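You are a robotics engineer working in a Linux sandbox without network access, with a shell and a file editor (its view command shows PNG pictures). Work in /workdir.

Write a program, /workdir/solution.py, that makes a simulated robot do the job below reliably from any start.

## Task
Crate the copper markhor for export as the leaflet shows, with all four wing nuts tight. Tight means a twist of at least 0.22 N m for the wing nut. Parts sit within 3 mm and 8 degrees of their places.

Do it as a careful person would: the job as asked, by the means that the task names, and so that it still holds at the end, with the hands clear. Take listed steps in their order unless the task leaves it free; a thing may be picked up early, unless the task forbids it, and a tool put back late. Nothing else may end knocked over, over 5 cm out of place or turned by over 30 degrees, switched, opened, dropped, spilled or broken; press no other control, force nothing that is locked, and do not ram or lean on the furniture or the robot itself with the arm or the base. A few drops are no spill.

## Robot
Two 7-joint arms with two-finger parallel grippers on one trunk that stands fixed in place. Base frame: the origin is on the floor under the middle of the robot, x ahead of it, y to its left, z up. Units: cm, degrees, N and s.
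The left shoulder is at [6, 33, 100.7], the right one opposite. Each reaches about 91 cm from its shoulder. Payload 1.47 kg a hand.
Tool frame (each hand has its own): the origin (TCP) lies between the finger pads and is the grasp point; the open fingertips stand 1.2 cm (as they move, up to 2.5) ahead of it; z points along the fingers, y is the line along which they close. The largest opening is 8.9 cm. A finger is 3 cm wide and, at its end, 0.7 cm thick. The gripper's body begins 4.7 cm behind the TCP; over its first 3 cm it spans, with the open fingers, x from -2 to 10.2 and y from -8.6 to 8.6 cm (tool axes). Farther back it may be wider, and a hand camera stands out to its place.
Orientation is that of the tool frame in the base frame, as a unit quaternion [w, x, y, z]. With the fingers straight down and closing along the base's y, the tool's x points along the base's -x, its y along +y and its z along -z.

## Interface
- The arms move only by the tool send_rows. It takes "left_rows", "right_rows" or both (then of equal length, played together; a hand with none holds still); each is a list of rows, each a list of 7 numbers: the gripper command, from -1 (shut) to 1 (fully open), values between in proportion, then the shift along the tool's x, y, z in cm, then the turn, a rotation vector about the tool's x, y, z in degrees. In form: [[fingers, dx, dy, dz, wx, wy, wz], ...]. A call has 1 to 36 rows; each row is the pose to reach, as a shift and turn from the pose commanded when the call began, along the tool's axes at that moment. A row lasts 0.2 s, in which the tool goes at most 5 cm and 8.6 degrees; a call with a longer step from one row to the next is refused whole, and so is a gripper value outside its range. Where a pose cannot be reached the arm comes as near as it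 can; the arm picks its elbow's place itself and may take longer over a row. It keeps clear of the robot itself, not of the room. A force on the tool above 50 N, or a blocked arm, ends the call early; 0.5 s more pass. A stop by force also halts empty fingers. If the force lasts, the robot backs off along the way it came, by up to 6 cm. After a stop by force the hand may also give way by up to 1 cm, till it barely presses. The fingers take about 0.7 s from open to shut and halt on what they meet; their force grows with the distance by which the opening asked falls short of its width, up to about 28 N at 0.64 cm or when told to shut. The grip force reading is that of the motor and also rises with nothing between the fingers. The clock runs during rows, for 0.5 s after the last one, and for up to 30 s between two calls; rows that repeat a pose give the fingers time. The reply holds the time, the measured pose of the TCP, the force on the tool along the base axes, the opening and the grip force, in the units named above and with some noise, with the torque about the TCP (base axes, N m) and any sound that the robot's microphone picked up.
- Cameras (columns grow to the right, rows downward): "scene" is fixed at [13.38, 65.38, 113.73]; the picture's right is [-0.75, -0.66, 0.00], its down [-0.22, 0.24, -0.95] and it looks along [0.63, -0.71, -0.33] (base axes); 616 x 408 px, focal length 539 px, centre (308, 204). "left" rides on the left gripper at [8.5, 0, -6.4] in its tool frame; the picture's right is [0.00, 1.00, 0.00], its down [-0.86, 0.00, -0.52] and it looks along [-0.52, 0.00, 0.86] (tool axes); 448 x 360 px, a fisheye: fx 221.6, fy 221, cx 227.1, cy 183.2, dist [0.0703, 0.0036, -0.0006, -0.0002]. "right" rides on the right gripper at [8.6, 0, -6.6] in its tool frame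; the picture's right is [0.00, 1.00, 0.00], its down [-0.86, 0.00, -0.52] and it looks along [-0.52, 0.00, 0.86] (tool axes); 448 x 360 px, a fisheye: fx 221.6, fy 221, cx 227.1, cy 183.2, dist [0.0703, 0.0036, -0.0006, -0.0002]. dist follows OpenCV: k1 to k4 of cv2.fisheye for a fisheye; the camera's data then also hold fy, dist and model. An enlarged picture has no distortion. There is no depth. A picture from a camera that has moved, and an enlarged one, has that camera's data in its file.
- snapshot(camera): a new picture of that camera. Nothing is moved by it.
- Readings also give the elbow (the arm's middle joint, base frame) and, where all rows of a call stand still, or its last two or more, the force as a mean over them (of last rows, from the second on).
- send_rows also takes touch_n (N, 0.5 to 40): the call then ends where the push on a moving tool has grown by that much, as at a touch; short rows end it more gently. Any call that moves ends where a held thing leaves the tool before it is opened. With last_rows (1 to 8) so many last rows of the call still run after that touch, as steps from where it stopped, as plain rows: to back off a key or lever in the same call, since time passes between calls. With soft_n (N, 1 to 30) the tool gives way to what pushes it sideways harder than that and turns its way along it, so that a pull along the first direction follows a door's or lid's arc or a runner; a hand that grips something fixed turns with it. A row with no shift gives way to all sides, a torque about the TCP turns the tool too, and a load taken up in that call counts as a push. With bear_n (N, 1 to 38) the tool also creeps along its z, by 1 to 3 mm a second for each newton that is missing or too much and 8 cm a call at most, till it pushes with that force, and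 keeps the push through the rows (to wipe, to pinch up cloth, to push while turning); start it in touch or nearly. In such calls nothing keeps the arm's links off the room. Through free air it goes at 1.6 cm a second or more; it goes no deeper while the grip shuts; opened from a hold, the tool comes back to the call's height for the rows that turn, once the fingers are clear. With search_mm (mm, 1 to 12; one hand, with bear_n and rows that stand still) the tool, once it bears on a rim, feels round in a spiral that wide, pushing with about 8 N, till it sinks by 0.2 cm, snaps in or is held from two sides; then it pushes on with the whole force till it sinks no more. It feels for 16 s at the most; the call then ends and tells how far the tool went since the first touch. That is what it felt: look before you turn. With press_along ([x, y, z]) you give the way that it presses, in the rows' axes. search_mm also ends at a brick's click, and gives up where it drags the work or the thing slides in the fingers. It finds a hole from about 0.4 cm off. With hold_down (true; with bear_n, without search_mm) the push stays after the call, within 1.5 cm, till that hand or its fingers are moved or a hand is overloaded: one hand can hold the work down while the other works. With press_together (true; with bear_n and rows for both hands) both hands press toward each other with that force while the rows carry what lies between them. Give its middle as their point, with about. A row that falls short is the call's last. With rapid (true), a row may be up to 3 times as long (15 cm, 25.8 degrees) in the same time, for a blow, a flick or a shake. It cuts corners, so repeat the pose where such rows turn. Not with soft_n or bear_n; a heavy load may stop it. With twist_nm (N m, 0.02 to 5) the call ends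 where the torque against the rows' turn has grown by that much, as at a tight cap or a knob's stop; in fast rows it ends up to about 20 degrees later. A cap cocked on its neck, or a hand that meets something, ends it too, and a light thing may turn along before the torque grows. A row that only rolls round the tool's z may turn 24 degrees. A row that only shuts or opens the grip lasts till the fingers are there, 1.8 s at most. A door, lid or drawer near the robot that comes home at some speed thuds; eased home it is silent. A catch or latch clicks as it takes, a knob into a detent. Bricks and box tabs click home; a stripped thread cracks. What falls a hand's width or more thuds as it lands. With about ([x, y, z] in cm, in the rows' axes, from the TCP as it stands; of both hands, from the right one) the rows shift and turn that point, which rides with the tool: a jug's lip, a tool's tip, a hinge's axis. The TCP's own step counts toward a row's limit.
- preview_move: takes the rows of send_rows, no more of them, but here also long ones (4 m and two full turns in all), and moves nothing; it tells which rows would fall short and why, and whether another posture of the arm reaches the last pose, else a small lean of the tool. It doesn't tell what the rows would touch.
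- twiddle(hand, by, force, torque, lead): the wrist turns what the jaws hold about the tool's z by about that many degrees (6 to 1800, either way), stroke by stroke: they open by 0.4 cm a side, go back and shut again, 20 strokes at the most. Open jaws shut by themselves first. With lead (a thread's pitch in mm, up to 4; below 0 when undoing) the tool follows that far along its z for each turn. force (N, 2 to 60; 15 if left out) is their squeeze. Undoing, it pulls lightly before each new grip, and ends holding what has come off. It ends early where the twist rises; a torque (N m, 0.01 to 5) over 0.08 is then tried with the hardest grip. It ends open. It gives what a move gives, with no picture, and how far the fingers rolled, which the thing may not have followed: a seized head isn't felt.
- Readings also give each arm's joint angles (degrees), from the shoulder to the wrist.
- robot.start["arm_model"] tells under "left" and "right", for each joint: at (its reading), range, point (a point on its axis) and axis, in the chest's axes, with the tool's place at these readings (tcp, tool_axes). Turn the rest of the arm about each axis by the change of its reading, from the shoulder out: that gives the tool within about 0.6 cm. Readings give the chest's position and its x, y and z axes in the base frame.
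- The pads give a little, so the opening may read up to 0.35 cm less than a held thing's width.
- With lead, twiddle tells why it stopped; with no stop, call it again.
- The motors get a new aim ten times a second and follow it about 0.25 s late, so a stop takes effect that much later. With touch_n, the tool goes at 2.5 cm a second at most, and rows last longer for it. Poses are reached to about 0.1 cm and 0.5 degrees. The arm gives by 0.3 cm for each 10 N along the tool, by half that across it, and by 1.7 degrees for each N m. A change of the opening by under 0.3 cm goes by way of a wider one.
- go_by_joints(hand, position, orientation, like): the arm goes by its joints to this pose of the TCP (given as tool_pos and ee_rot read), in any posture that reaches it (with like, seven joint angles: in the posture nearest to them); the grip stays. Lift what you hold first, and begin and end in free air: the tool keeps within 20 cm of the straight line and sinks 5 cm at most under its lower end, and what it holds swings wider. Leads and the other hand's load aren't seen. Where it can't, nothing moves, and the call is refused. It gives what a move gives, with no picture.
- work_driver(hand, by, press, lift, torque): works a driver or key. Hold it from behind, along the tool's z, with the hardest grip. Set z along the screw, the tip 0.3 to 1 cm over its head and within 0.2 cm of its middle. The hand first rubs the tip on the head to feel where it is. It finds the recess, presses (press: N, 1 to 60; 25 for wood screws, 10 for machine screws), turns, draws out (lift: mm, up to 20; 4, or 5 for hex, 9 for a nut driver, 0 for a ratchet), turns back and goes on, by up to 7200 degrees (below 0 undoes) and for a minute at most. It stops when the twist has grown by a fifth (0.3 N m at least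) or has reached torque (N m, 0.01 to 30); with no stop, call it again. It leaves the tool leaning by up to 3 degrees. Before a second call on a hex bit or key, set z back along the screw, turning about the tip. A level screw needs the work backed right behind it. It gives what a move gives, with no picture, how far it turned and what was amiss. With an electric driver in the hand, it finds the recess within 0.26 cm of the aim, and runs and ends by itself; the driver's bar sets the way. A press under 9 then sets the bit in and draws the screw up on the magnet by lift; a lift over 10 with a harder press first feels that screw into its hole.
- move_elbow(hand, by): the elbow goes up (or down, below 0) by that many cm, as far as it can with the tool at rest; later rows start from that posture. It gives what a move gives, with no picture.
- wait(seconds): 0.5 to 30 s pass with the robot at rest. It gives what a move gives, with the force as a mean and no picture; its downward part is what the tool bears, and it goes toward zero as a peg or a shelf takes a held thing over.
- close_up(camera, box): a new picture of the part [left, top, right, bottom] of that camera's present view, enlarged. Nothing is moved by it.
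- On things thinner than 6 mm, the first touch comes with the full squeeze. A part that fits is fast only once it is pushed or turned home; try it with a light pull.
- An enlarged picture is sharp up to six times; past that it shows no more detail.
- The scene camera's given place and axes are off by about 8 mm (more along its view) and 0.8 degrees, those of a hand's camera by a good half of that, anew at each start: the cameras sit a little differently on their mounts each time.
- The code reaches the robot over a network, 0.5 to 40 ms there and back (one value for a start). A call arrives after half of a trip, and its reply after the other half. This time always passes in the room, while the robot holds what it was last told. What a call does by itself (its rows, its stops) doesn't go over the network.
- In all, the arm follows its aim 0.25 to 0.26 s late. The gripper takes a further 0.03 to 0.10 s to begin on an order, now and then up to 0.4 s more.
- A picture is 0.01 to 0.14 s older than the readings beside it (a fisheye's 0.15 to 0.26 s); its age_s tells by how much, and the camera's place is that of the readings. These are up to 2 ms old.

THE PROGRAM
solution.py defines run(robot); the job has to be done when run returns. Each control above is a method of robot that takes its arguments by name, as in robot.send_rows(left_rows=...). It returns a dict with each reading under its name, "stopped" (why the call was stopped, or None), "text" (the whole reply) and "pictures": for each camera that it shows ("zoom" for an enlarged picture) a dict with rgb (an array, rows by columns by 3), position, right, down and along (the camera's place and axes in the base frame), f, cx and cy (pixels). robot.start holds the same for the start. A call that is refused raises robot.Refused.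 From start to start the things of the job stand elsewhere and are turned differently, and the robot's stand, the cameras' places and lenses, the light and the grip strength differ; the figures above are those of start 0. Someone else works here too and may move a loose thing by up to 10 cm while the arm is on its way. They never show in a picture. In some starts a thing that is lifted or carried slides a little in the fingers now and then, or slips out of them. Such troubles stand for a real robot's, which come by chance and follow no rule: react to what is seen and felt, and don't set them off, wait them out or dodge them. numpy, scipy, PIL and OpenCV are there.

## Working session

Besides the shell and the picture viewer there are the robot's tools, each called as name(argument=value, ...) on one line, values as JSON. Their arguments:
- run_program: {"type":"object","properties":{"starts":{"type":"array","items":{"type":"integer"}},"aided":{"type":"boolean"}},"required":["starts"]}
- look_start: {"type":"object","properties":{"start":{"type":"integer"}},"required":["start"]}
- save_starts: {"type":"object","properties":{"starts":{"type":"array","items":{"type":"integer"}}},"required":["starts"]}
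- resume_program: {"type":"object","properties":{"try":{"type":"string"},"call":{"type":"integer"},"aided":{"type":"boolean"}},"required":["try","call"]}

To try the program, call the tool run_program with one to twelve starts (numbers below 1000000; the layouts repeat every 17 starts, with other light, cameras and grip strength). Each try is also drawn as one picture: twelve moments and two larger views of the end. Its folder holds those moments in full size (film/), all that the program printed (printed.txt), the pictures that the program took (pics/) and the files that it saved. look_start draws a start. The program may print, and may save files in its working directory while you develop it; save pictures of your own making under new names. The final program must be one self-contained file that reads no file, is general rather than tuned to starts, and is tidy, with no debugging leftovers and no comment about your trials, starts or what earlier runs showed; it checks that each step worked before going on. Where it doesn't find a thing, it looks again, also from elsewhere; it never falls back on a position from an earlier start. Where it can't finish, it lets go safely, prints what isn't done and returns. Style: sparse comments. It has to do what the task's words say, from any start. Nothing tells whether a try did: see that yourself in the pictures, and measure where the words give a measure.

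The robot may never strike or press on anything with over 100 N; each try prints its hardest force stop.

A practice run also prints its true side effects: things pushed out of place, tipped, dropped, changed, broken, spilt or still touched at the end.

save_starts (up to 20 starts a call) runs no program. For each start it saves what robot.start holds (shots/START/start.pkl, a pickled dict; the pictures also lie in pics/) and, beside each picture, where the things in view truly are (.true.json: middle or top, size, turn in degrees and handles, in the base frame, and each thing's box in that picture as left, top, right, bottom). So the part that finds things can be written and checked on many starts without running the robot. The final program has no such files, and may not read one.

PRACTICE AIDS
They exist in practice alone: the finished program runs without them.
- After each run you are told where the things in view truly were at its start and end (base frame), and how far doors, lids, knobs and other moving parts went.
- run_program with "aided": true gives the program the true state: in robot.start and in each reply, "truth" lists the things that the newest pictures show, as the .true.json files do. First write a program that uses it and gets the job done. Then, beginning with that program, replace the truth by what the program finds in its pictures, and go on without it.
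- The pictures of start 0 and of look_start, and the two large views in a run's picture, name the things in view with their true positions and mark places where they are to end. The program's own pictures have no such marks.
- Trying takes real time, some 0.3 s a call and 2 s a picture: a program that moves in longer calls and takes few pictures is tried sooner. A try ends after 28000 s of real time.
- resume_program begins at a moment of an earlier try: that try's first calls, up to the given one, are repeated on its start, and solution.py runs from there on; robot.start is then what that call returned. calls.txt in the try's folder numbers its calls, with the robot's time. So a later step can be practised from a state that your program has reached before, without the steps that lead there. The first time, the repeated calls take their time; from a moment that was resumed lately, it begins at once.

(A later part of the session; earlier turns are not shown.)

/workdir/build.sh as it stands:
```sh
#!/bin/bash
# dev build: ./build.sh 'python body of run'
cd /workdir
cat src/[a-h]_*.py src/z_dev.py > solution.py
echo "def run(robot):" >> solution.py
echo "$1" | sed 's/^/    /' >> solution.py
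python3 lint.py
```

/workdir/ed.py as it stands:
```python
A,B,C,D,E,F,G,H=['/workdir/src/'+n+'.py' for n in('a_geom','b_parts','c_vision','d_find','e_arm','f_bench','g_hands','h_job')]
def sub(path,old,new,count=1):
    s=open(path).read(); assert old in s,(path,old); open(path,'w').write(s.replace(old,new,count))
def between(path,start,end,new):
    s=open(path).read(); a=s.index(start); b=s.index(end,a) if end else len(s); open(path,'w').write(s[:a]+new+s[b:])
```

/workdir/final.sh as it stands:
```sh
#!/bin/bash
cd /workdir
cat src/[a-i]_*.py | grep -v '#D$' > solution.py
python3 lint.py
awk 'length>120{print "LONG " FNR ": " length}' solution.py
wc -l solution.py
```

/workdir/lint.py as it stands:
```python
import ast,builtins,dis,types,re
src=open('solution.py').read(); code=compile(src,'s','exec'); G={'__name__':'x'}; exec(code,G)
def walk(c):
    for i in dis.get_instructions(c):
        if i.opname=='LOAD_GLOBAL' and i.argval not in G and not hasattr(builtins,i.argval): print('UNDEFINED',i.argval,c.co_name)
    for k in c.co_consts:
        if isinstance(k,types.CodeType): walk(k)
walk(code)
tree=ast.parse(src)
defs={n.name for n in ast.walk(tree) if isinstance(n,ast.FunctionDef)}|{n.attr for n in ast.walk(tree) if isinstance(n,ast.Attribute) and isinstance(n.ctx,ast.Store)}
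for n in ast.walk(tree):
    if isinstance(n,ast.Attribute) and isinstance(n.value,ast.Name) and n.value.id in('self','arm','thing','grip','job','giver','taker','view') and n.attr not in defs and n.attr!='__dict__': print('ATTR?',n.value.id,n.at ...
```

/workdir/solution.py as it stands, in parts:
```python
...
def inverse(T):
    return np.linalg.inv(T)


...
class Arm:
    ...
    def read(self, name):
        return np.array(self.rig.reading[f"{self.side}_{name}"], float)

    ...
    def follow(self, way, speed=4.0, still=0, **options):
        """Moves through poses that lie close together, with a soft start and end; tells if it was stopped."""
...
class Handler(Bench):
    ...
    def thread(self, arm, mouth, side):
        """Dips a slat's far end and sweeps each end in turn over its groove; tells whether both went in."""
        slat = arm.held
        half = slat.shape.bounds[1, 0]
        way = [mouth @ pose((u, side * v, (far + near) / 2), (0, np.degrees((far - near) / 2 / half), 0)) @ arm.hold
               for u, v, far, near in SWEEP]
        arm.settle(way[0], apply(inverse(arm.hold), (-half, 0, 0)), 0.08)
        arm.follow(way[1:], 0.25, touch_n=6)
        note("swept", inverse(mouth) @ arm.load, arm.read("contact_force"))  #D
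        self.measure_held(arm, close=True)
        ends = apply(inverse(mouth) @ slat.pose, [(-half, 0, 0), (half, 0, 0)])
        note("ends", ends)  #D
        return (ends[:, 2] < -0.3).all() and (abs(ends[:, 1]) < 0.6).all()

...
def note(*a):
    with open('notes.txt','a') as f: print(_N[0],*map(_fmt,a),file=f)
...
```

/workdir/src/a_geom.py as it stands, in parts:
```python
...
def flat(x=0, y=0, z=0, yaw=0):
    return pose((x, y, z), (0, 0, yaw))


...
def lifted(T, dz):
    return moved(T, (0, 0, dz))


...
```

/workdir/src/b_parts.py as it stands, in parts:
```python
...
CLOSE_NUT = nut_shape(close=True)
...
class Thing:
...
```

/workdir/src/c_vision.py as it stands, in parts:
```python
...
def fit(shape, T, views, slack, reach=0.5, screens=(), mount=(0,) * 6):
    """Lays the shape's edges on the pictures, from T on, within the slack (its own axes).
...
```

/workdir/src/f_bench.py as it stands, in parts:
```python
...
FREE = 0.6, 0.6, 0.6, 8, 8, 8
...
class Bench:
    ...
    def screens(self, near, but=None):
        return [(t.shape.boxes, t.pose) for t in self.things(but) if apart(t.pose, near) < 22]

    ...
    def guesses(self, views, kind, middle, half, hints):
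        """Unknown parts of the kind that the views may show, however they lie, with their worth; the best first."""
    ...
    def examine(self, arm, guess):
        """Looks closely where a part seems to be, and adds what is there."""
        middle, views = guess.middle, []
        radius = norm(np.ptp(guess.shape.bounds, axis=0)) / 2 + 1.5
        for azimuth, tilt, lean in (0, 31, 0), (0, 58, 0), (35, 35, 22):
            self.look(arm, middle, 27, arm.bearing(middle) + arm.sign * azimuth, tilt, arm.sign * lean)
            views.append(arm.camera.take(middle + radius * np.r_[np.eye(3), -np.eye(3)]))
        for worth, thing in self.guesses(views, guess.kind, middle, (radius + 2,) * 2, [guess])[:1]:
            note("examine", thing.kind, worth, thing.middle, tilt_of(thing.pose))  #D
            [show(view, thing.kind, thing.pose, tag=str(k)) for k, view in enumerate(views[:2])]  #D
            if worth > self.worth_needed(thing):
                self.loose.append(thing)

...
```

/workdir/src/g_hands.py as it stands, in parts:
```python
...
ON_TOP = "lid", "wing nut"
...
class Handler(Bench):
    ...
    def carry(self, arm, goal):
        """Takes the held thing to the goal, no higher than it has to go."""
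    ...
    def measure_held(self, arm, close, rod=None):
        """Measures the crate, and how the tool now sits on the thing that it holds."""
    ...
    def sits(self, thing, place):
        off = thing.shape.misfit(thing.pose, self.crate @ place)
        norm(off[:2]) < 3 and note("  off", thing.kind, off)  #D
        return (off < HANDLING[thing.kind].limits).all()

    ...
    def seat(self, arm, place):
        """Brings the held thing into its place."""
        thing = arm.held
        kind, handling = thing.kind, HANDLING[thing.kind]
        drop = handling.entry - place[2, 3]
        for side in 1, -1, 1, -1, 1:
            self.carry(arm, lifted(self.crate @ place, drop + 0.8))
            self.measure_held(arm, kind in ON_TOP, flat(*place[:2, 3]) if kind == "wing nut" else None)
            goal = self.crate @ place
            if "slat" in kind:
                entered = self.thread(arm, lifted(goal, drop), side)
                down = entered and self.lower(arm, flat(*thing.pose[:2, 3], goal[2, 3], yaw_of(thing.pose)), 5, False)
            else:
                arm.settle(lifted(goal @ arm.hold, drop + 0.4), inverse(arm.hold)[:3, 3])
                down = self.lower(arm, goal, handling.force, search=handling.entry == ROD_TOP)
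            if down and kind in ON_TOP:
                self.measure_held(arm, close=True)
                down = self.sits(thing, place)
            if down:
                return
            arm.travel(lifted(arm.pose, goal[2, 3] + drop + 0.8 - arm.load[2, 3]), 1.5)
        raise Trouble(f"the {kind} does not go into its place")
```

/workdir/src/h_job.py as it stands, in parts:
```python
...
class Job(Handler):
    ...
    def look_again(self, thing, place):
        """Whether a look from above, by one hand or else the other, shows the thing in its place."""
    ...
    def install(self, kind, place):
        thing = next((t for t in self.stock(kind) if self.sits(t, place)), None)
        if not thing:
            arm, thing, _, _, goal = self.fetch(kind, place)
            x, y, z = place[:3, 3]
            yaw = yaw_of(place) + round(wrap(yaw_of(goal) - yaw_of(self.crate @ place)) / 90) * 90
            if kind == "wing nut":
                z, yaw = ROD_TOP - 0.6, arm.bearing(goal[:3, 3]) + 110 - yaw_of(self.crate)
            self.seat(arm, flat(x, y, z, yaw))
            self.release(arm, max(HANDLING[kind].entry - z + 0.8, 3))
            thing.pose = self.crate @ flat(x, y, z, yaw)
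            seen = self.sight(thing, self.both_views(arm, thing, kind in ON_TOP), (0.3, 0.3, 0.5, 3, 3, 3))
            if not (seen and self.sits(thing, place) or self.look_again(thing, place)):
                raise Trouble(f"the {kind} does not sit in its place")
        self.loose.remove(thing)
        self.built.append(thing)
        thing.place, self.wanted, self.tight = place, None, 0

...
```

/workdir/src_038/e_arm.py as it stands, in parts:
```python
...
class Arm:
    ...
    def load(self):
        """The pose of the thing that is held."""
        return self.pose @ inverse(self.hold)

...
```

```bash
cd /workdir; python3 - <<'EOF'
from ed import *
sub(G,'''        drop = handling.entry - place[2, 3]
        for side in 1, -1, 1, -1, 1:
            self.carry(arm, lifted(self.crate @ place, drop + 0.8))
            self.measure_held(arm, kind in ON_TOP, flat(*place[:2, 3]) if kind == "wing nut" else None)
''','''        drop = handling.entry - place[2, 3]
        hover, rod = (drop + 1.3, flat(*place[:2, 3])) if kind == "wing nut" else (drop + 0.8, None)
        for side in 1, -1, 1, -1, 1:
            self.carry(arm, lifted(self.crate @ place, hover))
            self.measure_held(arm, kind in ON_TOP, rod)
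''')
sub(G,"goal[2, 3] + drop + 0.8 - arm.load[2, 3]","goal[2, 3] + hover - arm.load[2, 3]")
sub(H,"ROD_TOP - 0.6, arm.bearing","ROD_TOP - 0.7, arm.bearing")
sub(H,"self.sits(thing, place) or self.look_again(thing, place)):","self.sits(thing, place) or kind != \"wing nut\" and self.look_again(thing, place)):")
sub(F,'''        for worth, thing in self.guesses(views, guess.kind, middle, (radius + 2,) * 2, [guess])[:1]:
''','''        found = self.guesses(views, guess.kind, middle, (radius + 2,) * 2, [guess])
        if guess.kind == "wing nut":
            fits = [fit(CLOSE_NUT, nut.pose, views, FREE, 0.4, self.screens(nut.pose)) for _, nut in found[:4]]
            found = [(shares.mean(), Thing(guess.kind, T, True)) for T, shares in fits if len(shares) > 1]
        if found:
            worth, thing = max(found, key=lambda one: one[0])
''')
EOF
./final.sh; python3 unused.py; awk '$1>=440 && $1<=470' runs/039_start204/notes.txt | grep -v shares | cut -c1-150;  awk '$1>=553 && $1<=680' runs/039_start204/notes.txt | grep -v shares | cut -c1-150; ls runs/039_start204/show | awk -F_ '$1>=465 && $1<=530' | tr '\n' ' '; cat mont.py
```

```text
1871 solution.py
441 sight long slat 0.95 <0.10 0.04 0.09|0.1 0.7 -0.4>
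441 ends [-8.48 -0.03 -1.53 8.72 -0.01 -1.63]
442 down <-0.00 0.16 0.01|-0.1 0.3 0.0> [0.80 -0.40 0.70]
446 crate left 0.70 <57.00 -5.07 73.79|0.0 0.0 -0.4>
447 crate right 0.76 <57.11 -5.16 73.64|-0.7 0.1 -0.1>
449 sight long slat 0.95 <0.19 0.21 0.07|1.9 0.7 -0.0>
449   off long slat [0.25 0.13 0.21 2.04]
449 == 11 built; real 793 s, clock 522
449 choose long slat left <5.40 0.25 4.16|172.0 0.0 0.0> <63.35 -5.11 79.69|0.0 0.0 89.6> 0.67
455 check long slat 0.95 <0.01 0.05 -0.00|0.0 0.0 0.0>
459 gripped long slat 0.60 <-0.02 -0.16 -0.03|0.2 -0.1 -0.1> [-2.20 -0.40 0.90]
464 crate left 0.56 <57.07 -5.05 73.85|0.0 0.0 -0.2>
465 crate right 0.74 <57.10 -5.17 73.65|-0.7 0.2 -0.1>
467 sight long slat 0.92 <0.04 -0.03 0.39|-1.4 -0.9 -0.3>
469 swept <-0.07 0.13 -0.26|0.3 -3.1 0.1> [0.50 -1.00 0.00]
553 guess long slat 0.49 [55.88 6.00 78.55] 96.71
562 examine long slat 0.37 [57.34 5.60 83.20] 10.69
562 guess long slat 0.45 [55.59 7.84 79.42] 94.14
571 examine long slat 0.53 [54.38 4.47 80.46] 8.86
571 guess long slat 0.34 [55.66 21.66 75.53] 28.62
580 examine long slat 0.87 [55.66 22.29 75.53] 1.99
580 choose long slat left <5.40 0.00 4.17|180.0 0.0 0.0> <63.37 -5.11 79.76|0.0 0.0 89.7> 0.70
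585 check long slat 0.95 <-0.02 0.05 -0.00|-0.0 -0.0 0.0>
589 gripped long slat 0.60 <-0.17 -0.06 0.09|0.2 -0.1 0.1> [0.70 -0.10 -0.10]
595 crate left 0.54 <57.10 -5.04 73.82|0.0 0.0 -0.2>
596 crate right 0.73 <57.18 -5.07 73.57|-0.5 0.3 -0.1>
598 sight long slat 0.93 <-0.17 -0.02 0.20|-1.2 -1.1 -0.3>
600 swept <-0.02 0.09 -0.15|-0.0 -3.2 -0.1> [0.20 -0.60 -0.60]
602 crate right 0.69 <57.08 -5.02 73.82|0.0 0.0 0.0>
604 sight long slat 0.94 <-0.01 -0.02 0.08|-1.4 0.4 -0.3>
604 ends [-8.62 0.10 -0.49 8.56 0.06 0.36]
608 crate left 0.54 <57.13 -5.02 73.82|0.0 0.0 0.2>
609 crate right 0.69 <57.03 -5.18 73.85|0.0 0.1 0.1>
611 sight long slat 0.90 <0.05 -0.02 -0.27|-1.1 0.5 -0.2>
615 swept <0.01 0.09 -1.67|0.1 -0.0 0.1> [0.70 0.20 -0.10]
617 crate right 0.63 <57.13 -4.96 73.82|0.0 0.0 0.3>
619 sight long slat 0.93 <-0.01 -0.07 -0.00|-2.3 0.3 -0.4>
619 ends [-8.61 0.05 -1.63 8.59 0.00 -1.72]
620 down <-0.02 -0.12 0.03|-0.4 -0.0 -0.2> [0.00 0.50 0.10]
624 crate left 0.56 <57.04 -5.04 73.83|0.0 0.0 -0.2>
625 crate right 0.73 <57.32 -4.81 73.41|-0.1 0.0 0.0>
627 sight long slat 0.89 <-0.16 0.11 0.28|0.0 -0.2 -0.4>
627   off long slat [0.04 0.02 0.29 0.19]
627 == 12 built; real 1115 s, clock 713
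627 choose short slat left <2.40 0.00 4.17|180.0 0.0 0.0> <57.01 -14.38 79.73|0.0 0.0 179.8> 0.67
633 check short slat 1.00 <0.10 -0.06 0.00|0.0 0.0 0.4>
637 gripped short slat 0.58 <-0.03 -0.09 0.07|-0.2 0.0 -0.5> [-0.70 0.20 0.40]
643 crate left 0.56 <57.08 -5.21 73.89|0.0 0.0 -0.4>
644 crate right 0.69 <57.26 -4.88 73.48|-0.1 0.0 0.0>
646 sight short slat 0.86 <-0.06 0.07 0.28|-0.4 -0.1 -0.3>
650 swept <0.05 0.02 -1.52|0.0 0.1 -0.4> [1.30 0.10 -0.30]
652 crate right 0.63 <57.06 -5.23 73.89|0.0 0.0 -0.5>
654 sight short slat 0.86 <-0.03 0.08 -0.05|-0.7 -0.0 -0.2>
654 ends [-5.59 0.00 -1.56 5.61 -0.04 -1.58]
656 down <-0.02 -0.02 0.13|-0.3 -0.0 0.1> [-0.40 0.50 0.80]
660 crate left 0.59 <57.09 -5.16 73.89|0.0 0.0 -0.5>
661 crate right 0.73 <57.04 -5.20 73.82|-0.0 0.1 -0.2>
663 sight short slat 0.98 <-0.06 -0.12 -0.01|-1.1 -0.1 -0.1>
663   off short slat [0.04 0.01 0.02 1.14]
663 == 13 built; real 1179 s, clock 755
663 choose short slat left <2.40 0.00 4.17|180.0 0.0 0.0> <57.16 4.18 79.79|0.0 0.0 -0.5> 0.67
669 check short slat 1.00 <0.04 -0.05 0.00|0.0 0.0 0.0>
672 gripped short slat 0.60 <-0.03 0.02 0.11|0.0 0.0 -0.0> [0.90 0.80 0.50]
677 crate left 0.51 <56.96 -5.00 73.90|0.0 0.0 0.0>
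678 crate right 0.71 <57.08 -5.20 73.73|-0.5 0.1 -0.3>
680 sight short slat 0.91 <-0.02 0.01 0.35|0.7 -0.6 -0.4>
0465_crate_r.jpg 0467_longslat_l.jpg 0467_longslat_r.jpg 0471_crate_r.jpg 0473_longslat_l.jpg 0473_longslat_r.jpg 0477_crate_l.jpg 0478_crate_r.jpg 0480_longslat_l.jpg 0480_longslat_r.jpg 0484_crate_r.jpg 0486_longslat_l.jpg 0486_longslat_r.jpg 0490_crate_l.jpg 0491_crate_r.jpg 0493_longslat_l.jpg 0493_longslat_r.jpg 0499_crate_r.jpg 0501_longslat_l.jpg 0501_longslat_r.jpg 0505_crate_l.jpg 0506_crate_r.jpg 0508_longslat_l.jpg 0508_longslat_r.jpg 0512_crate_r.jpg 0514_longslat_l.jpg 0514_longslat_r.jpg 0518_crate_l.jpg 0519_crate_r.jpg 0521_longslat_l.jpg 0521_longslat_r.jpg 0526_crate_r.jpg 0528_longslat_l.jpg 0528_longslat_r.jpg import sys
from PIL import Image
def mont(files,out,cols=2,scale=1.0):
    ims=[Image.open(f).convert('RGB') for f in files]
    ims=[i.resize((int(i.width*scale),int(i.height*scale)),Image.LANCZOS) for i in ims]
    w=max(i.width for i in ims);h=max(i.height for i in ims)
    rows=(len(ims)+cols-1)//cols
    M=Image.new('RGB',(w*cols,h*rows))
    for k,i in enumerate(ims): M.paste(i,((k%cols)*w,(k//cols)*h))
    M.save(out)
if __name__=='__main__':
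    mont(sys.argv[4:],sys.argv[1],int(sys.argv[2]),float(sys.argv[3]))
```

```bash
cd /workdir; d=runs/039_start204; python3 mont.py tmp/a.png 4 1 $d/show/{0473_longslat_l,0473_longslat_r,0486_longslat_l,0486_longslat_r,0514_longslat_l,0514_longslat_r,0528_longslat_l,0528_longslat_r,0604_longslat_l,0604_longslat_r,0619_longslat_l,0619_longslat_r}.jpg; grep -E "^(469|482|497|510|524|600|615) " $d/texts.txt | cut -c1-520
```

```text
469 send_rows {'touch_n': 6} clock: 546.5 | left_tool_pos: [63.33, -0.08, 87.31] | left_ee_rot: [-0.023, 0.706, 0.708, 0.002] | left_contact_force: [0.5, -1.0, 0.0] | left_wrist_torque: [0.05, 0.04, -0.02] | left_gripper_width: 0.6 | left_gripper_force: 26.7 | left_joint angles: [30.8, 46.6, -0.8, 63.8, -0.4, 72.1, 120.6] | left_elbow: [27.59, 20.2, 117.05] | right_tool_pos: [38.03, -33.03, 100.72] | right_ee_rot: [0.265, -0.44, 0.846, 0.14] | right_contact_force: [1.2, 0.4, -0.4] | right_wrist_torque: [0.01, -0.02
482 send_rows {'touch_n': 6} clock: 555.4 | left_tool_pos: [63.4, 0.04, 87.42] | left_ee_rot: [-0.019, 0.705, 0.709, 0.011] | left_contact_force: [-0.5, 0.2, -0.4] | left_wrist_torque: [0.01, -0.02, -0.02] | left_gripper_width: 0.6 | left_gripper_force: 27.2 | left_joint angles: [31.2, 45.7, -1.3, 65.4, -0.8, 70.7, 120.8] | left_elbow: [27.3, 20.44, 117.57] | right_tool_pos: [38.02, -33.04, 100.72] | right_ee_rot: [0.265, -0.44, 0.846, 0.14] | right_contact_force: [-1.1, 0.1, -0.9] | right_wrist_torque: [0.01, 0.0,
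497 send_rows {'touch_n': 6} clock: 566.8 | left_tool_pos: [63.55, 0.33, 87.41] | left_ee_rot: [-0.024, 0.702, 0.711, 0.014] | left_contact_force: [1.4, 2.0, 0.0] | left_wrist_torque: [0.07, -0.02, 0.07] | left_gripper_width: 0.6 | left_gripper_force: 27.0 | left_joint angles: [31.4, 46.3, -1.8, 64.4, -1.0, 71.7, 121.2] | left_elbow: [27.11, 19.97, 117.37] | right_tool_pos: [38.02, -33.03, 100.72] | right_ee_rot: [0.266, -0.44, 0.846, 0.139] | right_contact_force: [-0.4, -0.9, -0.3] | right_wrist_torque: [0.01, 0.0
510 send_rows {'touch_n': 6} clock: 576.1 | left_tool_pos: [63.66, 0.19, 87.39] | left_ee_rot: [-0.028, 0.705, 0.708, 0.013] | left_contact_force: [-1.2, -0.3, 1.2] | left_wrist_torque: [0.06, 0.0, -0.08] | left_gripper_width: 0.6 | left_gripper_force: 27.4 | left_joint angles: [31.5, 47.2, -1.9, 62.7, -1.0, 72.8, 120.7] | left_elbow: [27.33, 20.04, 116.45] | right_tool_pos: [38.02, -33.04, 100.72] | right_ee_rot: [0.265, -0.44, 0.846, 0.14] | right_contact_force: [0.2, 0.0, -0.1] | right_wrist_torque: [0.0, 0.03, 
524 send_rows {'touch_n': 6} clock: 585.9 | left_tool_pos: [63.44, 0.33, 87.41] | left_ee_rot: [-0.022, 0.701, 0.712, 0.013] | left_contact_force: [0.8, -0.3, 1.8] | left_wrist_torque: [0.1, -0.05, -0.01] | left_gripper_width: 0.6 | left_gripper_force: 26.8 | left_joint angles: [31.7, 45.7, -2.1, 65.4, -0.7, 71.0, 121.2] | left_elbow: [27.18, 20.24, 117.29] | right_tool_pos: [38.02, -33.03, 100.72] | right_ee_rot: [0.266, -0.44, 0.846, 0.14] | right_contact_force: [-0.3, -0.2, -1.1] | right_wrist_torque: [0.01, 0.0
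600 send_rows {'touch_n': 6} clock: 693.3 | left_tool_pos: [63.4, 0.05, 87.42] | left_ee_rot: [-0.02, 0.707, 0.707, 0.005] | left_contact_force: [0.2, -0.6, -0.6] | left_wrist_torque: [0.0, 0.0, 0.0] | left_gripper_width: 0.6 | left_gripper_force: 27.5 | left_joint angles: [36.3, 46.4, -10.1, 64.8, 6.4, 71.5, 117.0] | left_elbow: [26.5, 19.15, 117.18] | right_tool_pos: [38.0, -33.04, 100.68] | right_ee_rot: [0.268, -0.442, 0.845, 0.139] | right_contact_force: [-0.6, 0.2, -0.4] | right_wrist_torque: [0.0, -0.01, 0.0
615 send_rows {'touch_n': 6} clock: 706.2 | left_tool_pos: [63.39, 0.26, 85.87] | left_ee_rot: [-0.006, 0.704, 0.71, -0.009] | left_contact_force: [0.7, 0.2, -0.1] | left_wrist_torque: [-0.02, 0.02, 0.01] | left_gripper_width: 0.6 | left_gripper_force: 26.9 | left_joint angles: [35.3, 45.5, -9.3, 69.0, 8.2, 67.0, 115.9] | left_elbow: [26.4, 19.33, 117.44] | right_tool_pos: [38.0, -33.04, 100.68] | right_ee_rot: [0.268, -0.442, 0.845, 0.139] | right_contact_force: [0.0, 0.7, 0.2] | right_wrist_torque: [0.01, 0.02, -
```

View /workdir/tmp/a.png

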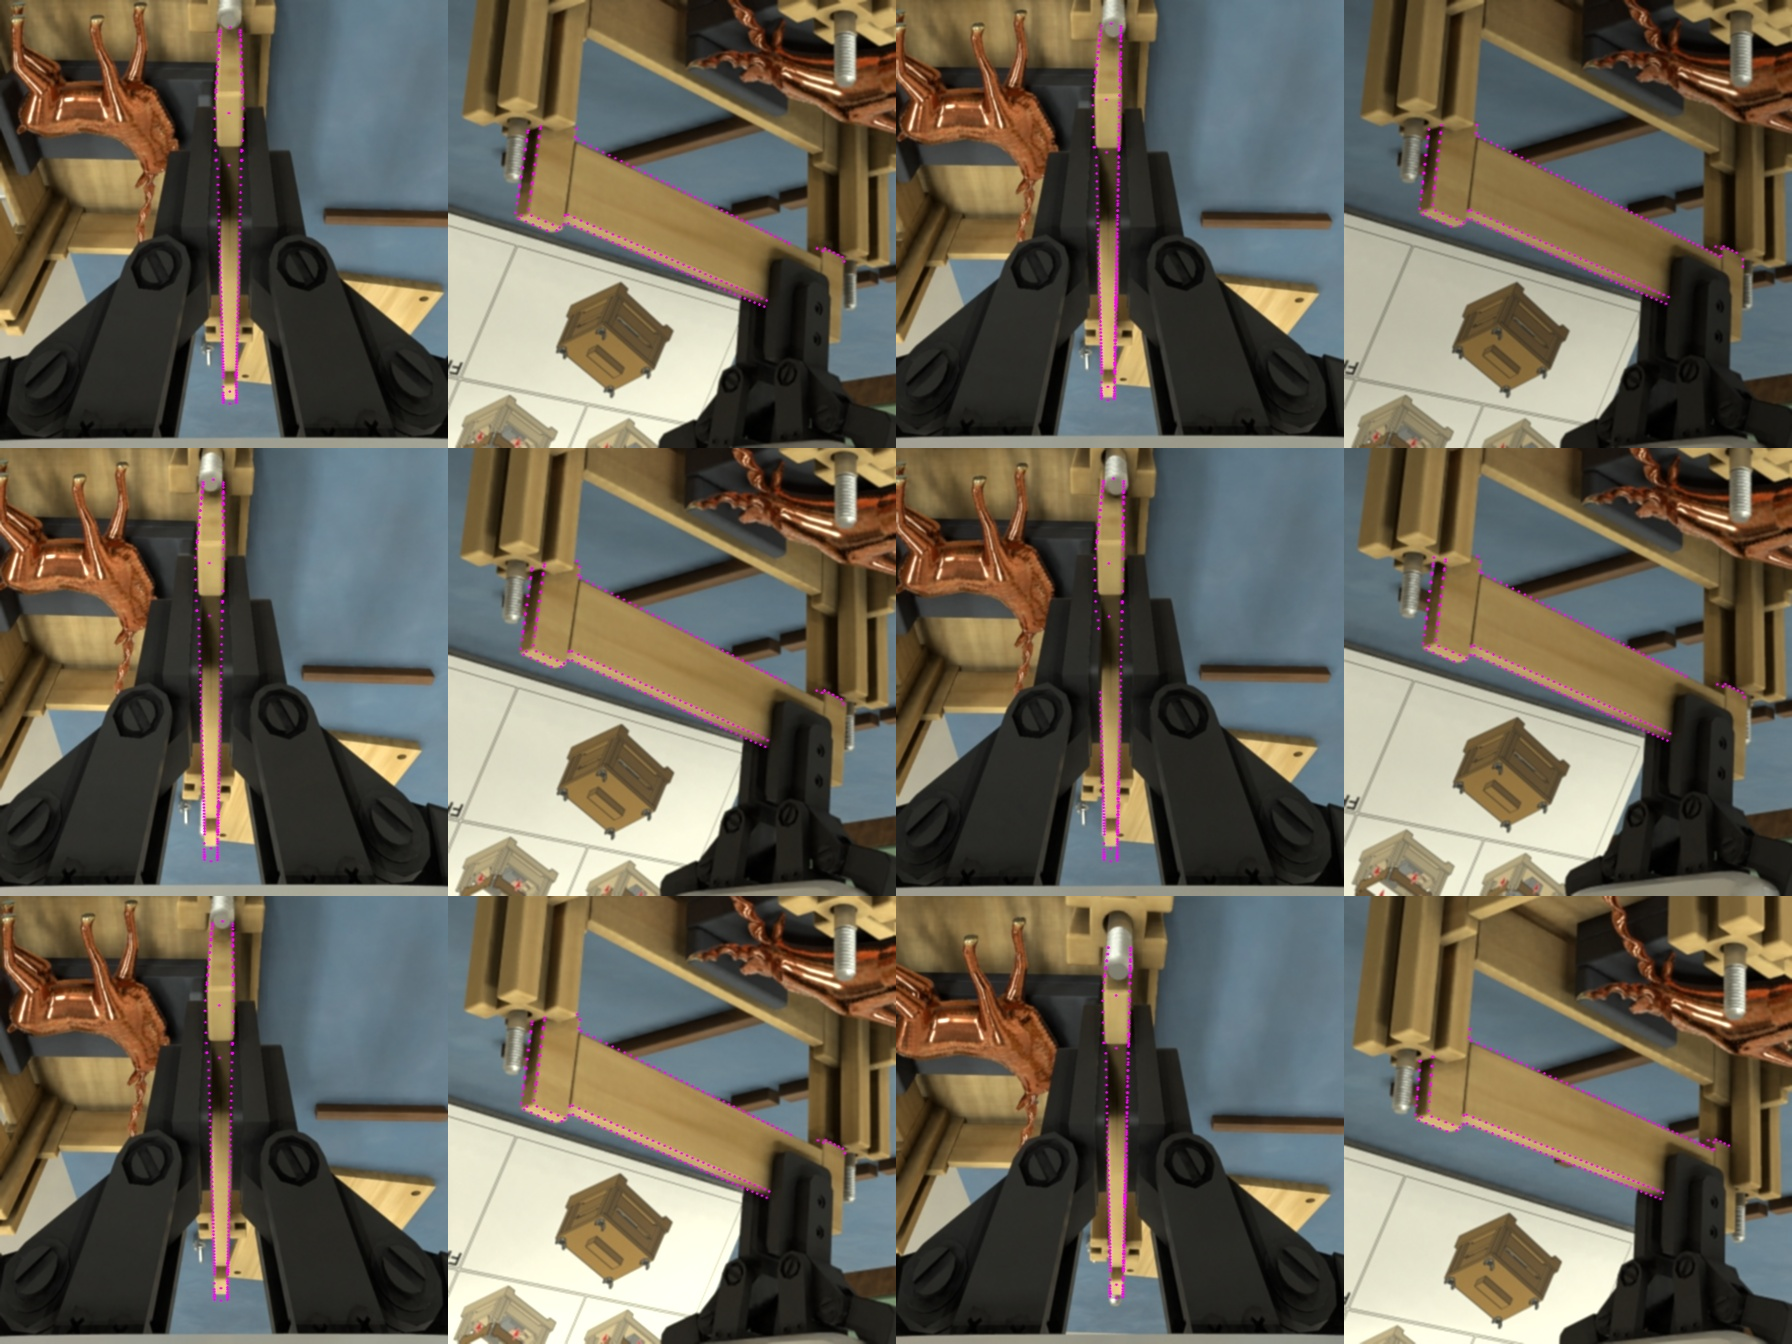

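```bash
cd /workdir; for d in runs/039_* runs/038_*; do grep -E " swept | ends " $d/notes.txt | paste - - | awk -v d=$d '{split($5,a,"|"); if (a[1]>-1.2) print d, $0}'; done | cut -c1-170; cat runs/039_*/notes.txt runs/038_*/notes.txt | grep -c " swept "; grep -E "^(469|482) " runs/039_start204/texts.txt | cut -c700-1500
```

```text
runs/039_start201 408 swept <0.41 -0.48 0.64|0.2 1.5 0.3> [0.30 -0.50 -0.50]	412 ends [-5.15 -0.42 0.74 6.05 -0.42 0.55]
runs/039_start201 426 swept <0.76 -0.83 0.68|-0.3 0.2 0.0> [0.10 -0.10 0.30]	430 ends [-4.86 -0.88 0.70 6.34 -0.87 0.58]
runs/039_start201 843 swept <0.18 0.18 -0.18|0.2 -5.0 0.2> [0.10 0.70 0.50]	847 ends [-5.37 0.07 -0.72 5.78 0.15 0.30]
runs/039_start201 857 swept <-0.02 -0.03 -0.18|-0.2 -4.9 0.1> [-0.50 -1.10 -0.50]	861 ends [-5.63 -0.01 -0.72 5.53 0.02 0.26]
runs/039_start202 609 swept <0.04 0.21 0.09|-0.1 -4.3 0.5> [-1.20 2.50 0.20]	613 ends [-5.51 0.23 -0.35 5.65 0.36 0.66]
runs/039_start204 469 swept <-0.07 0.13 -0.26|0.3 -3.1 0.1> [0.50 -1.00 0.00]	473 ends [-8.73 0.05 -0.55 8.44 0.05 0.40]
runs/039_start204 482 swept <-0.02 0.05 -0.33|-0.4 -2.6 -0.0> [-0.50 0.20 -0.40]	486 ends [-8.64 0.13 -0.76 8.54 0.09 -0.01]
runs/039_start204 497 swept <0.11 -0.06 -0.38|-0.4 -3.0 -0.2> [1.40 2.00 0.00]	501 ends [-8.46 -0.05 -0.84 8.71 -0.13 0.06]
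runs/039_start204 510 swept <0.07 -0.10 -0.10|-0.2 -3.4 -0.3> [-1.20 -0.30 1.20]	514 ends [-8.58 -0.03 -0.53 8.60 -0.01 0.43]
runs/039_start204 524 swept <0.18 0.05 -0.02|-0.3 -3.3 0.3> [0.80 -0.30 1.80]	528 ends [-8.39 0.03 -0.53 8.78 0.14 0.46]
runs/039_start204 600 swept <-0.02 0.09 -0.15|-0.0 -3.2 -0.1> [0.20 -0.60 -0.60]	604 ends [-8.62 0.10 -0.49 8.56 0.06 0.36]
runs/039_start204 683 swept <-0.05 -0.13 -0.26|-0.2 -3.9 -0.2> [-0.20 0.70 0.70]	687 ends [-5.98 -0.17 0.15 5.22 -0.25 0.04]
runs/039_start205 325 swept <0.10 0.00 -0.52|0.3 -2.8 -0.3> [-1.70 0.40 1.10]	329 ends [-8.58 0.03 -0.94 8.60 -0.09 -0.03]
runs/039_start205 342 swept <-0.02 0.20 -0.77|-0.1 -2.6 -0.0> [-1.90 1.10 -0.80]	346 ends [-8.64 0.26 -0.74 8.55 0.28 -0.28]
runs/039_start206 480 swept <0.03 -0.22 -0.42|-0.3 -4.2 0.2> [-0.30 0.40 0.80]	484 ends [-5.76 -0.22 -0.00 5.44 -0.18 -0.13]
runs/039_start207 442 swept <-0.13 0.15 0.09|-0.2 -4.1 0.8> [-0.90 2.40 2.40]	446 ends [-5.76 0.29 -0.22 5.42 0.31 0.49]
runs/039_start207 631 swept <0.19 -0.08 0.40|-0.4 -4.4 0.3> [-0.10 -0.40 -0.40]	635 ends [-5.43 -0.10 0.19 5.75 -0.03 0.81]
runs/039_start208 407 swept <0.03 -0.17 -0.40|0.3 -3.1 -0.4> [-1.70 0.10 1.40]	411 ends [-8.61 -0.10 -0.54 8.58 -0.23 0.08]
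runs/039_start208 424 swept <0.03 0.03 -0.11|-0.0 -3.3 0.3> [-0.80 -0.50 0.20]	428 ends [-8.08 -0.45 -0.92 9.09 -0.37 0.12]
runs/039_start208 577 swept <0.08 -0.09 -0.45|-0.1 -3.3 -0.5> [-1.40 -0.30 1.30]	581 ends [-8.59 -0.08 -0.64 8.60 -0.23 -0.11]
runs/039_start208 590 swept <-0.04 -0.14 -0.07|-0.0 -3.2 -0.6> [-1.00 0.30 0.60]	594 ends [-8.70 -0.05 -0.57 8.47 -0.24 0.40]
runs/039_start210 448 swept <0.07 0.11 -0.56|0.4 -5.3 0.1> [0.80 3.10 1.90]	452 ends [-5.59 0.11 -1.05 5.57 0.09 -0.01]
runs/039_start210 772 swept <0.01 0.11 -0.25|0.3 -4.4 -0.1> [0.20 -0.30 0.60]	776 ends [-5.61 0.02 -0.69 5.56 0.06 0.18]
runs/039_start211 301 swept <0.06 -0.03 -0.46|0.3 -3.2 0.3> [1.30 0.00 1.10]	305 ends [-8.71 -0.04 -0.91 8.48 -0.16 -0.21]
runs/039_start211 551 swept <0.17 0.06 -0.26|0.2 -5.4 0.2> [-0.40 0.90 1.50]	555 ends [-5.40 0.02 -0.78 5.75 0.06 0.30]
runs/038_start100 429 swept <0.07 0.17 -0.42|0.2 -4.9 0.4> [-0.70 -0.20 1.70]	433 ends [-5.23 0.31 -1.48 5.85 0.17 0.16]
runs/038_start100 509 swept <0.12 -0.00 -0.16|0.2 -2.8 -0.2> [-0.30 1.80 1.10]	513 ends [-8.66 0.08 -0.15 8.54 -0.11 0.14]
runs/038_start102 485 swept <0.05 -0.06 -0.56|0.1 -3.4 0.1> [-0.30 1.70 -0.20]	489 ends [-8.53 -0.16 -1.02 8.64 -0.12 -0.11]
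runs/038_start104 295 swept <0.03 0.00 -0.42|0.2 -2.4 -0.1> [0.20 -0.60 1.20]	299 ends [-8.59 0.02 -0.80 8.59 -0.04 -0.02]
runs/038_start105 424 swept <0.04 0.36 0.07|0.1 -4.3 0.3> [0.30 -0.20 0.60]	428 ends [-5.59 0.35 -0.15 5.59 0.41 0.57]
runs/038_start105 470 swept <0.34 0.08 -0.41|-0.0 -5.2 0.0> [0.00 0.00 1.10]	474 ends [-5.21 0.09 -0.89 5.94 0.08 0.14]
runs/038_start105 590 swept <-0.02 0.13 -0.10|-0.0 -4.4 0.7> [0.00 1.70 0.50]	594 ends [-5.62 0.20 -0.41 5.55 0.16 0.39]
runs/038_start105 604 swept <0.04 0.06 0.18|0.3 -4.3 -0.1> [0.40 0.60 -0.20]	608 ends [-5.54 0.06 0.12 5.65 0.14 0.59]
runs/038_start107 552 swept <0.10 0.12 -0.22|-0.1 -4.7 -0.3> [0.40 -0.20 0.20]	556 ends [-5.61 0.14 -0.66 5.55 0.10 0.28]
runs/038_start116 364 swept <0.04 0.28 0.01|-0.4 -4.1 0.6> [0.90 1.60 1.30]	368 ends [-5.61 0.15 -0.23 5.58 0.25 0.31]
runs/038_start116 378 swept <-0.19 0.24 -0.32|0.4 -3.8 -0.0> [0.20 0.40 1.30]	382 ends [-5.90 0.47 -0.12 5.30 0.30 -0.00]
runs/038_start116 526 swept <-0.06 -0.01 -0.42|0.0 -4.0 0.3> [-0.50 -0.30 -0.60]	530 ends [-5.66 -0.08 -0.81 5.51 -0.04 -0.00]
runs/038_start20 461 swept <-0.02 0.05 -0.24|0.1 -3.3 0.2> [-0.40 0.20 0.70]	465 ends [-8.63 -0.01 -0.59 8.54 0.05 0.26]
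runs/038_start20 475 swept <0.04 -0.12 -0.26|-0.1 -3.2 0.0> [-0.90 -0.60 0.10]	479 ends [-8.63 -0.07 -0.73 8.54 -0.08 0.23]
runs/038_start20 488 swept <0.03 0.02 -0.17|-0.1 -3.0 0.2> [0.50 0.50 0.80]	492 ends [-8.63 -0.04 -0.64 8.55 0.03 0.33]
229
ints allow a turn about the tool's z of: [310.0, -60.0] | chest position: [0.02, -0.02, 100.7] | chest axes: [[1.0, 0.0, -0.0001], [0.0, 1.0, 0.0], [0.0001, 0.0, 1.0]] | stopped in row 12 (left hand): the force on the tool changed by as much as was asked; the commanded pose now lies on the row's line, as far along as the tool got
ts allow a turn about the tool's z of: [320.0, -60.0] | chest position: [0.01, -0.02, 100.7] | chest axes: [[1.0, 0.0, 0.0], [0.0, 1.0, 0.0], [0.0, 0.0, 1.0]] | stopped in row 13 (left hand): the force on the tool changed by as much as was asked; the commanded pose now lies on the row's line, as far along as the tool got
```

```bash
cd /workdir; python3 - <<'EOF'
from ed import *
sub(G,'''        arm.follow(way[1:], 0.25, touch_n=6)
''','''        if arm.follow(way[1:], 0.25, touch_n=6):
            note("first sweep", inverse(mouth) @ arm.load, arm.read("contact_force"))  #D
            arm.follow(way[4:], 0.25, touch_n=6)
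''')
EOF
cp -r src src_040; ./build.sh 'job=make_job(robot); until(job,19,8); dev(job.work); job.stand_clear()'; tail -3 solution.py
```

```text
    job.advance=advance
def run(robot):
    job=make_job(robot); until(job,19,8); dev(job.work); job.stand_clear()
```

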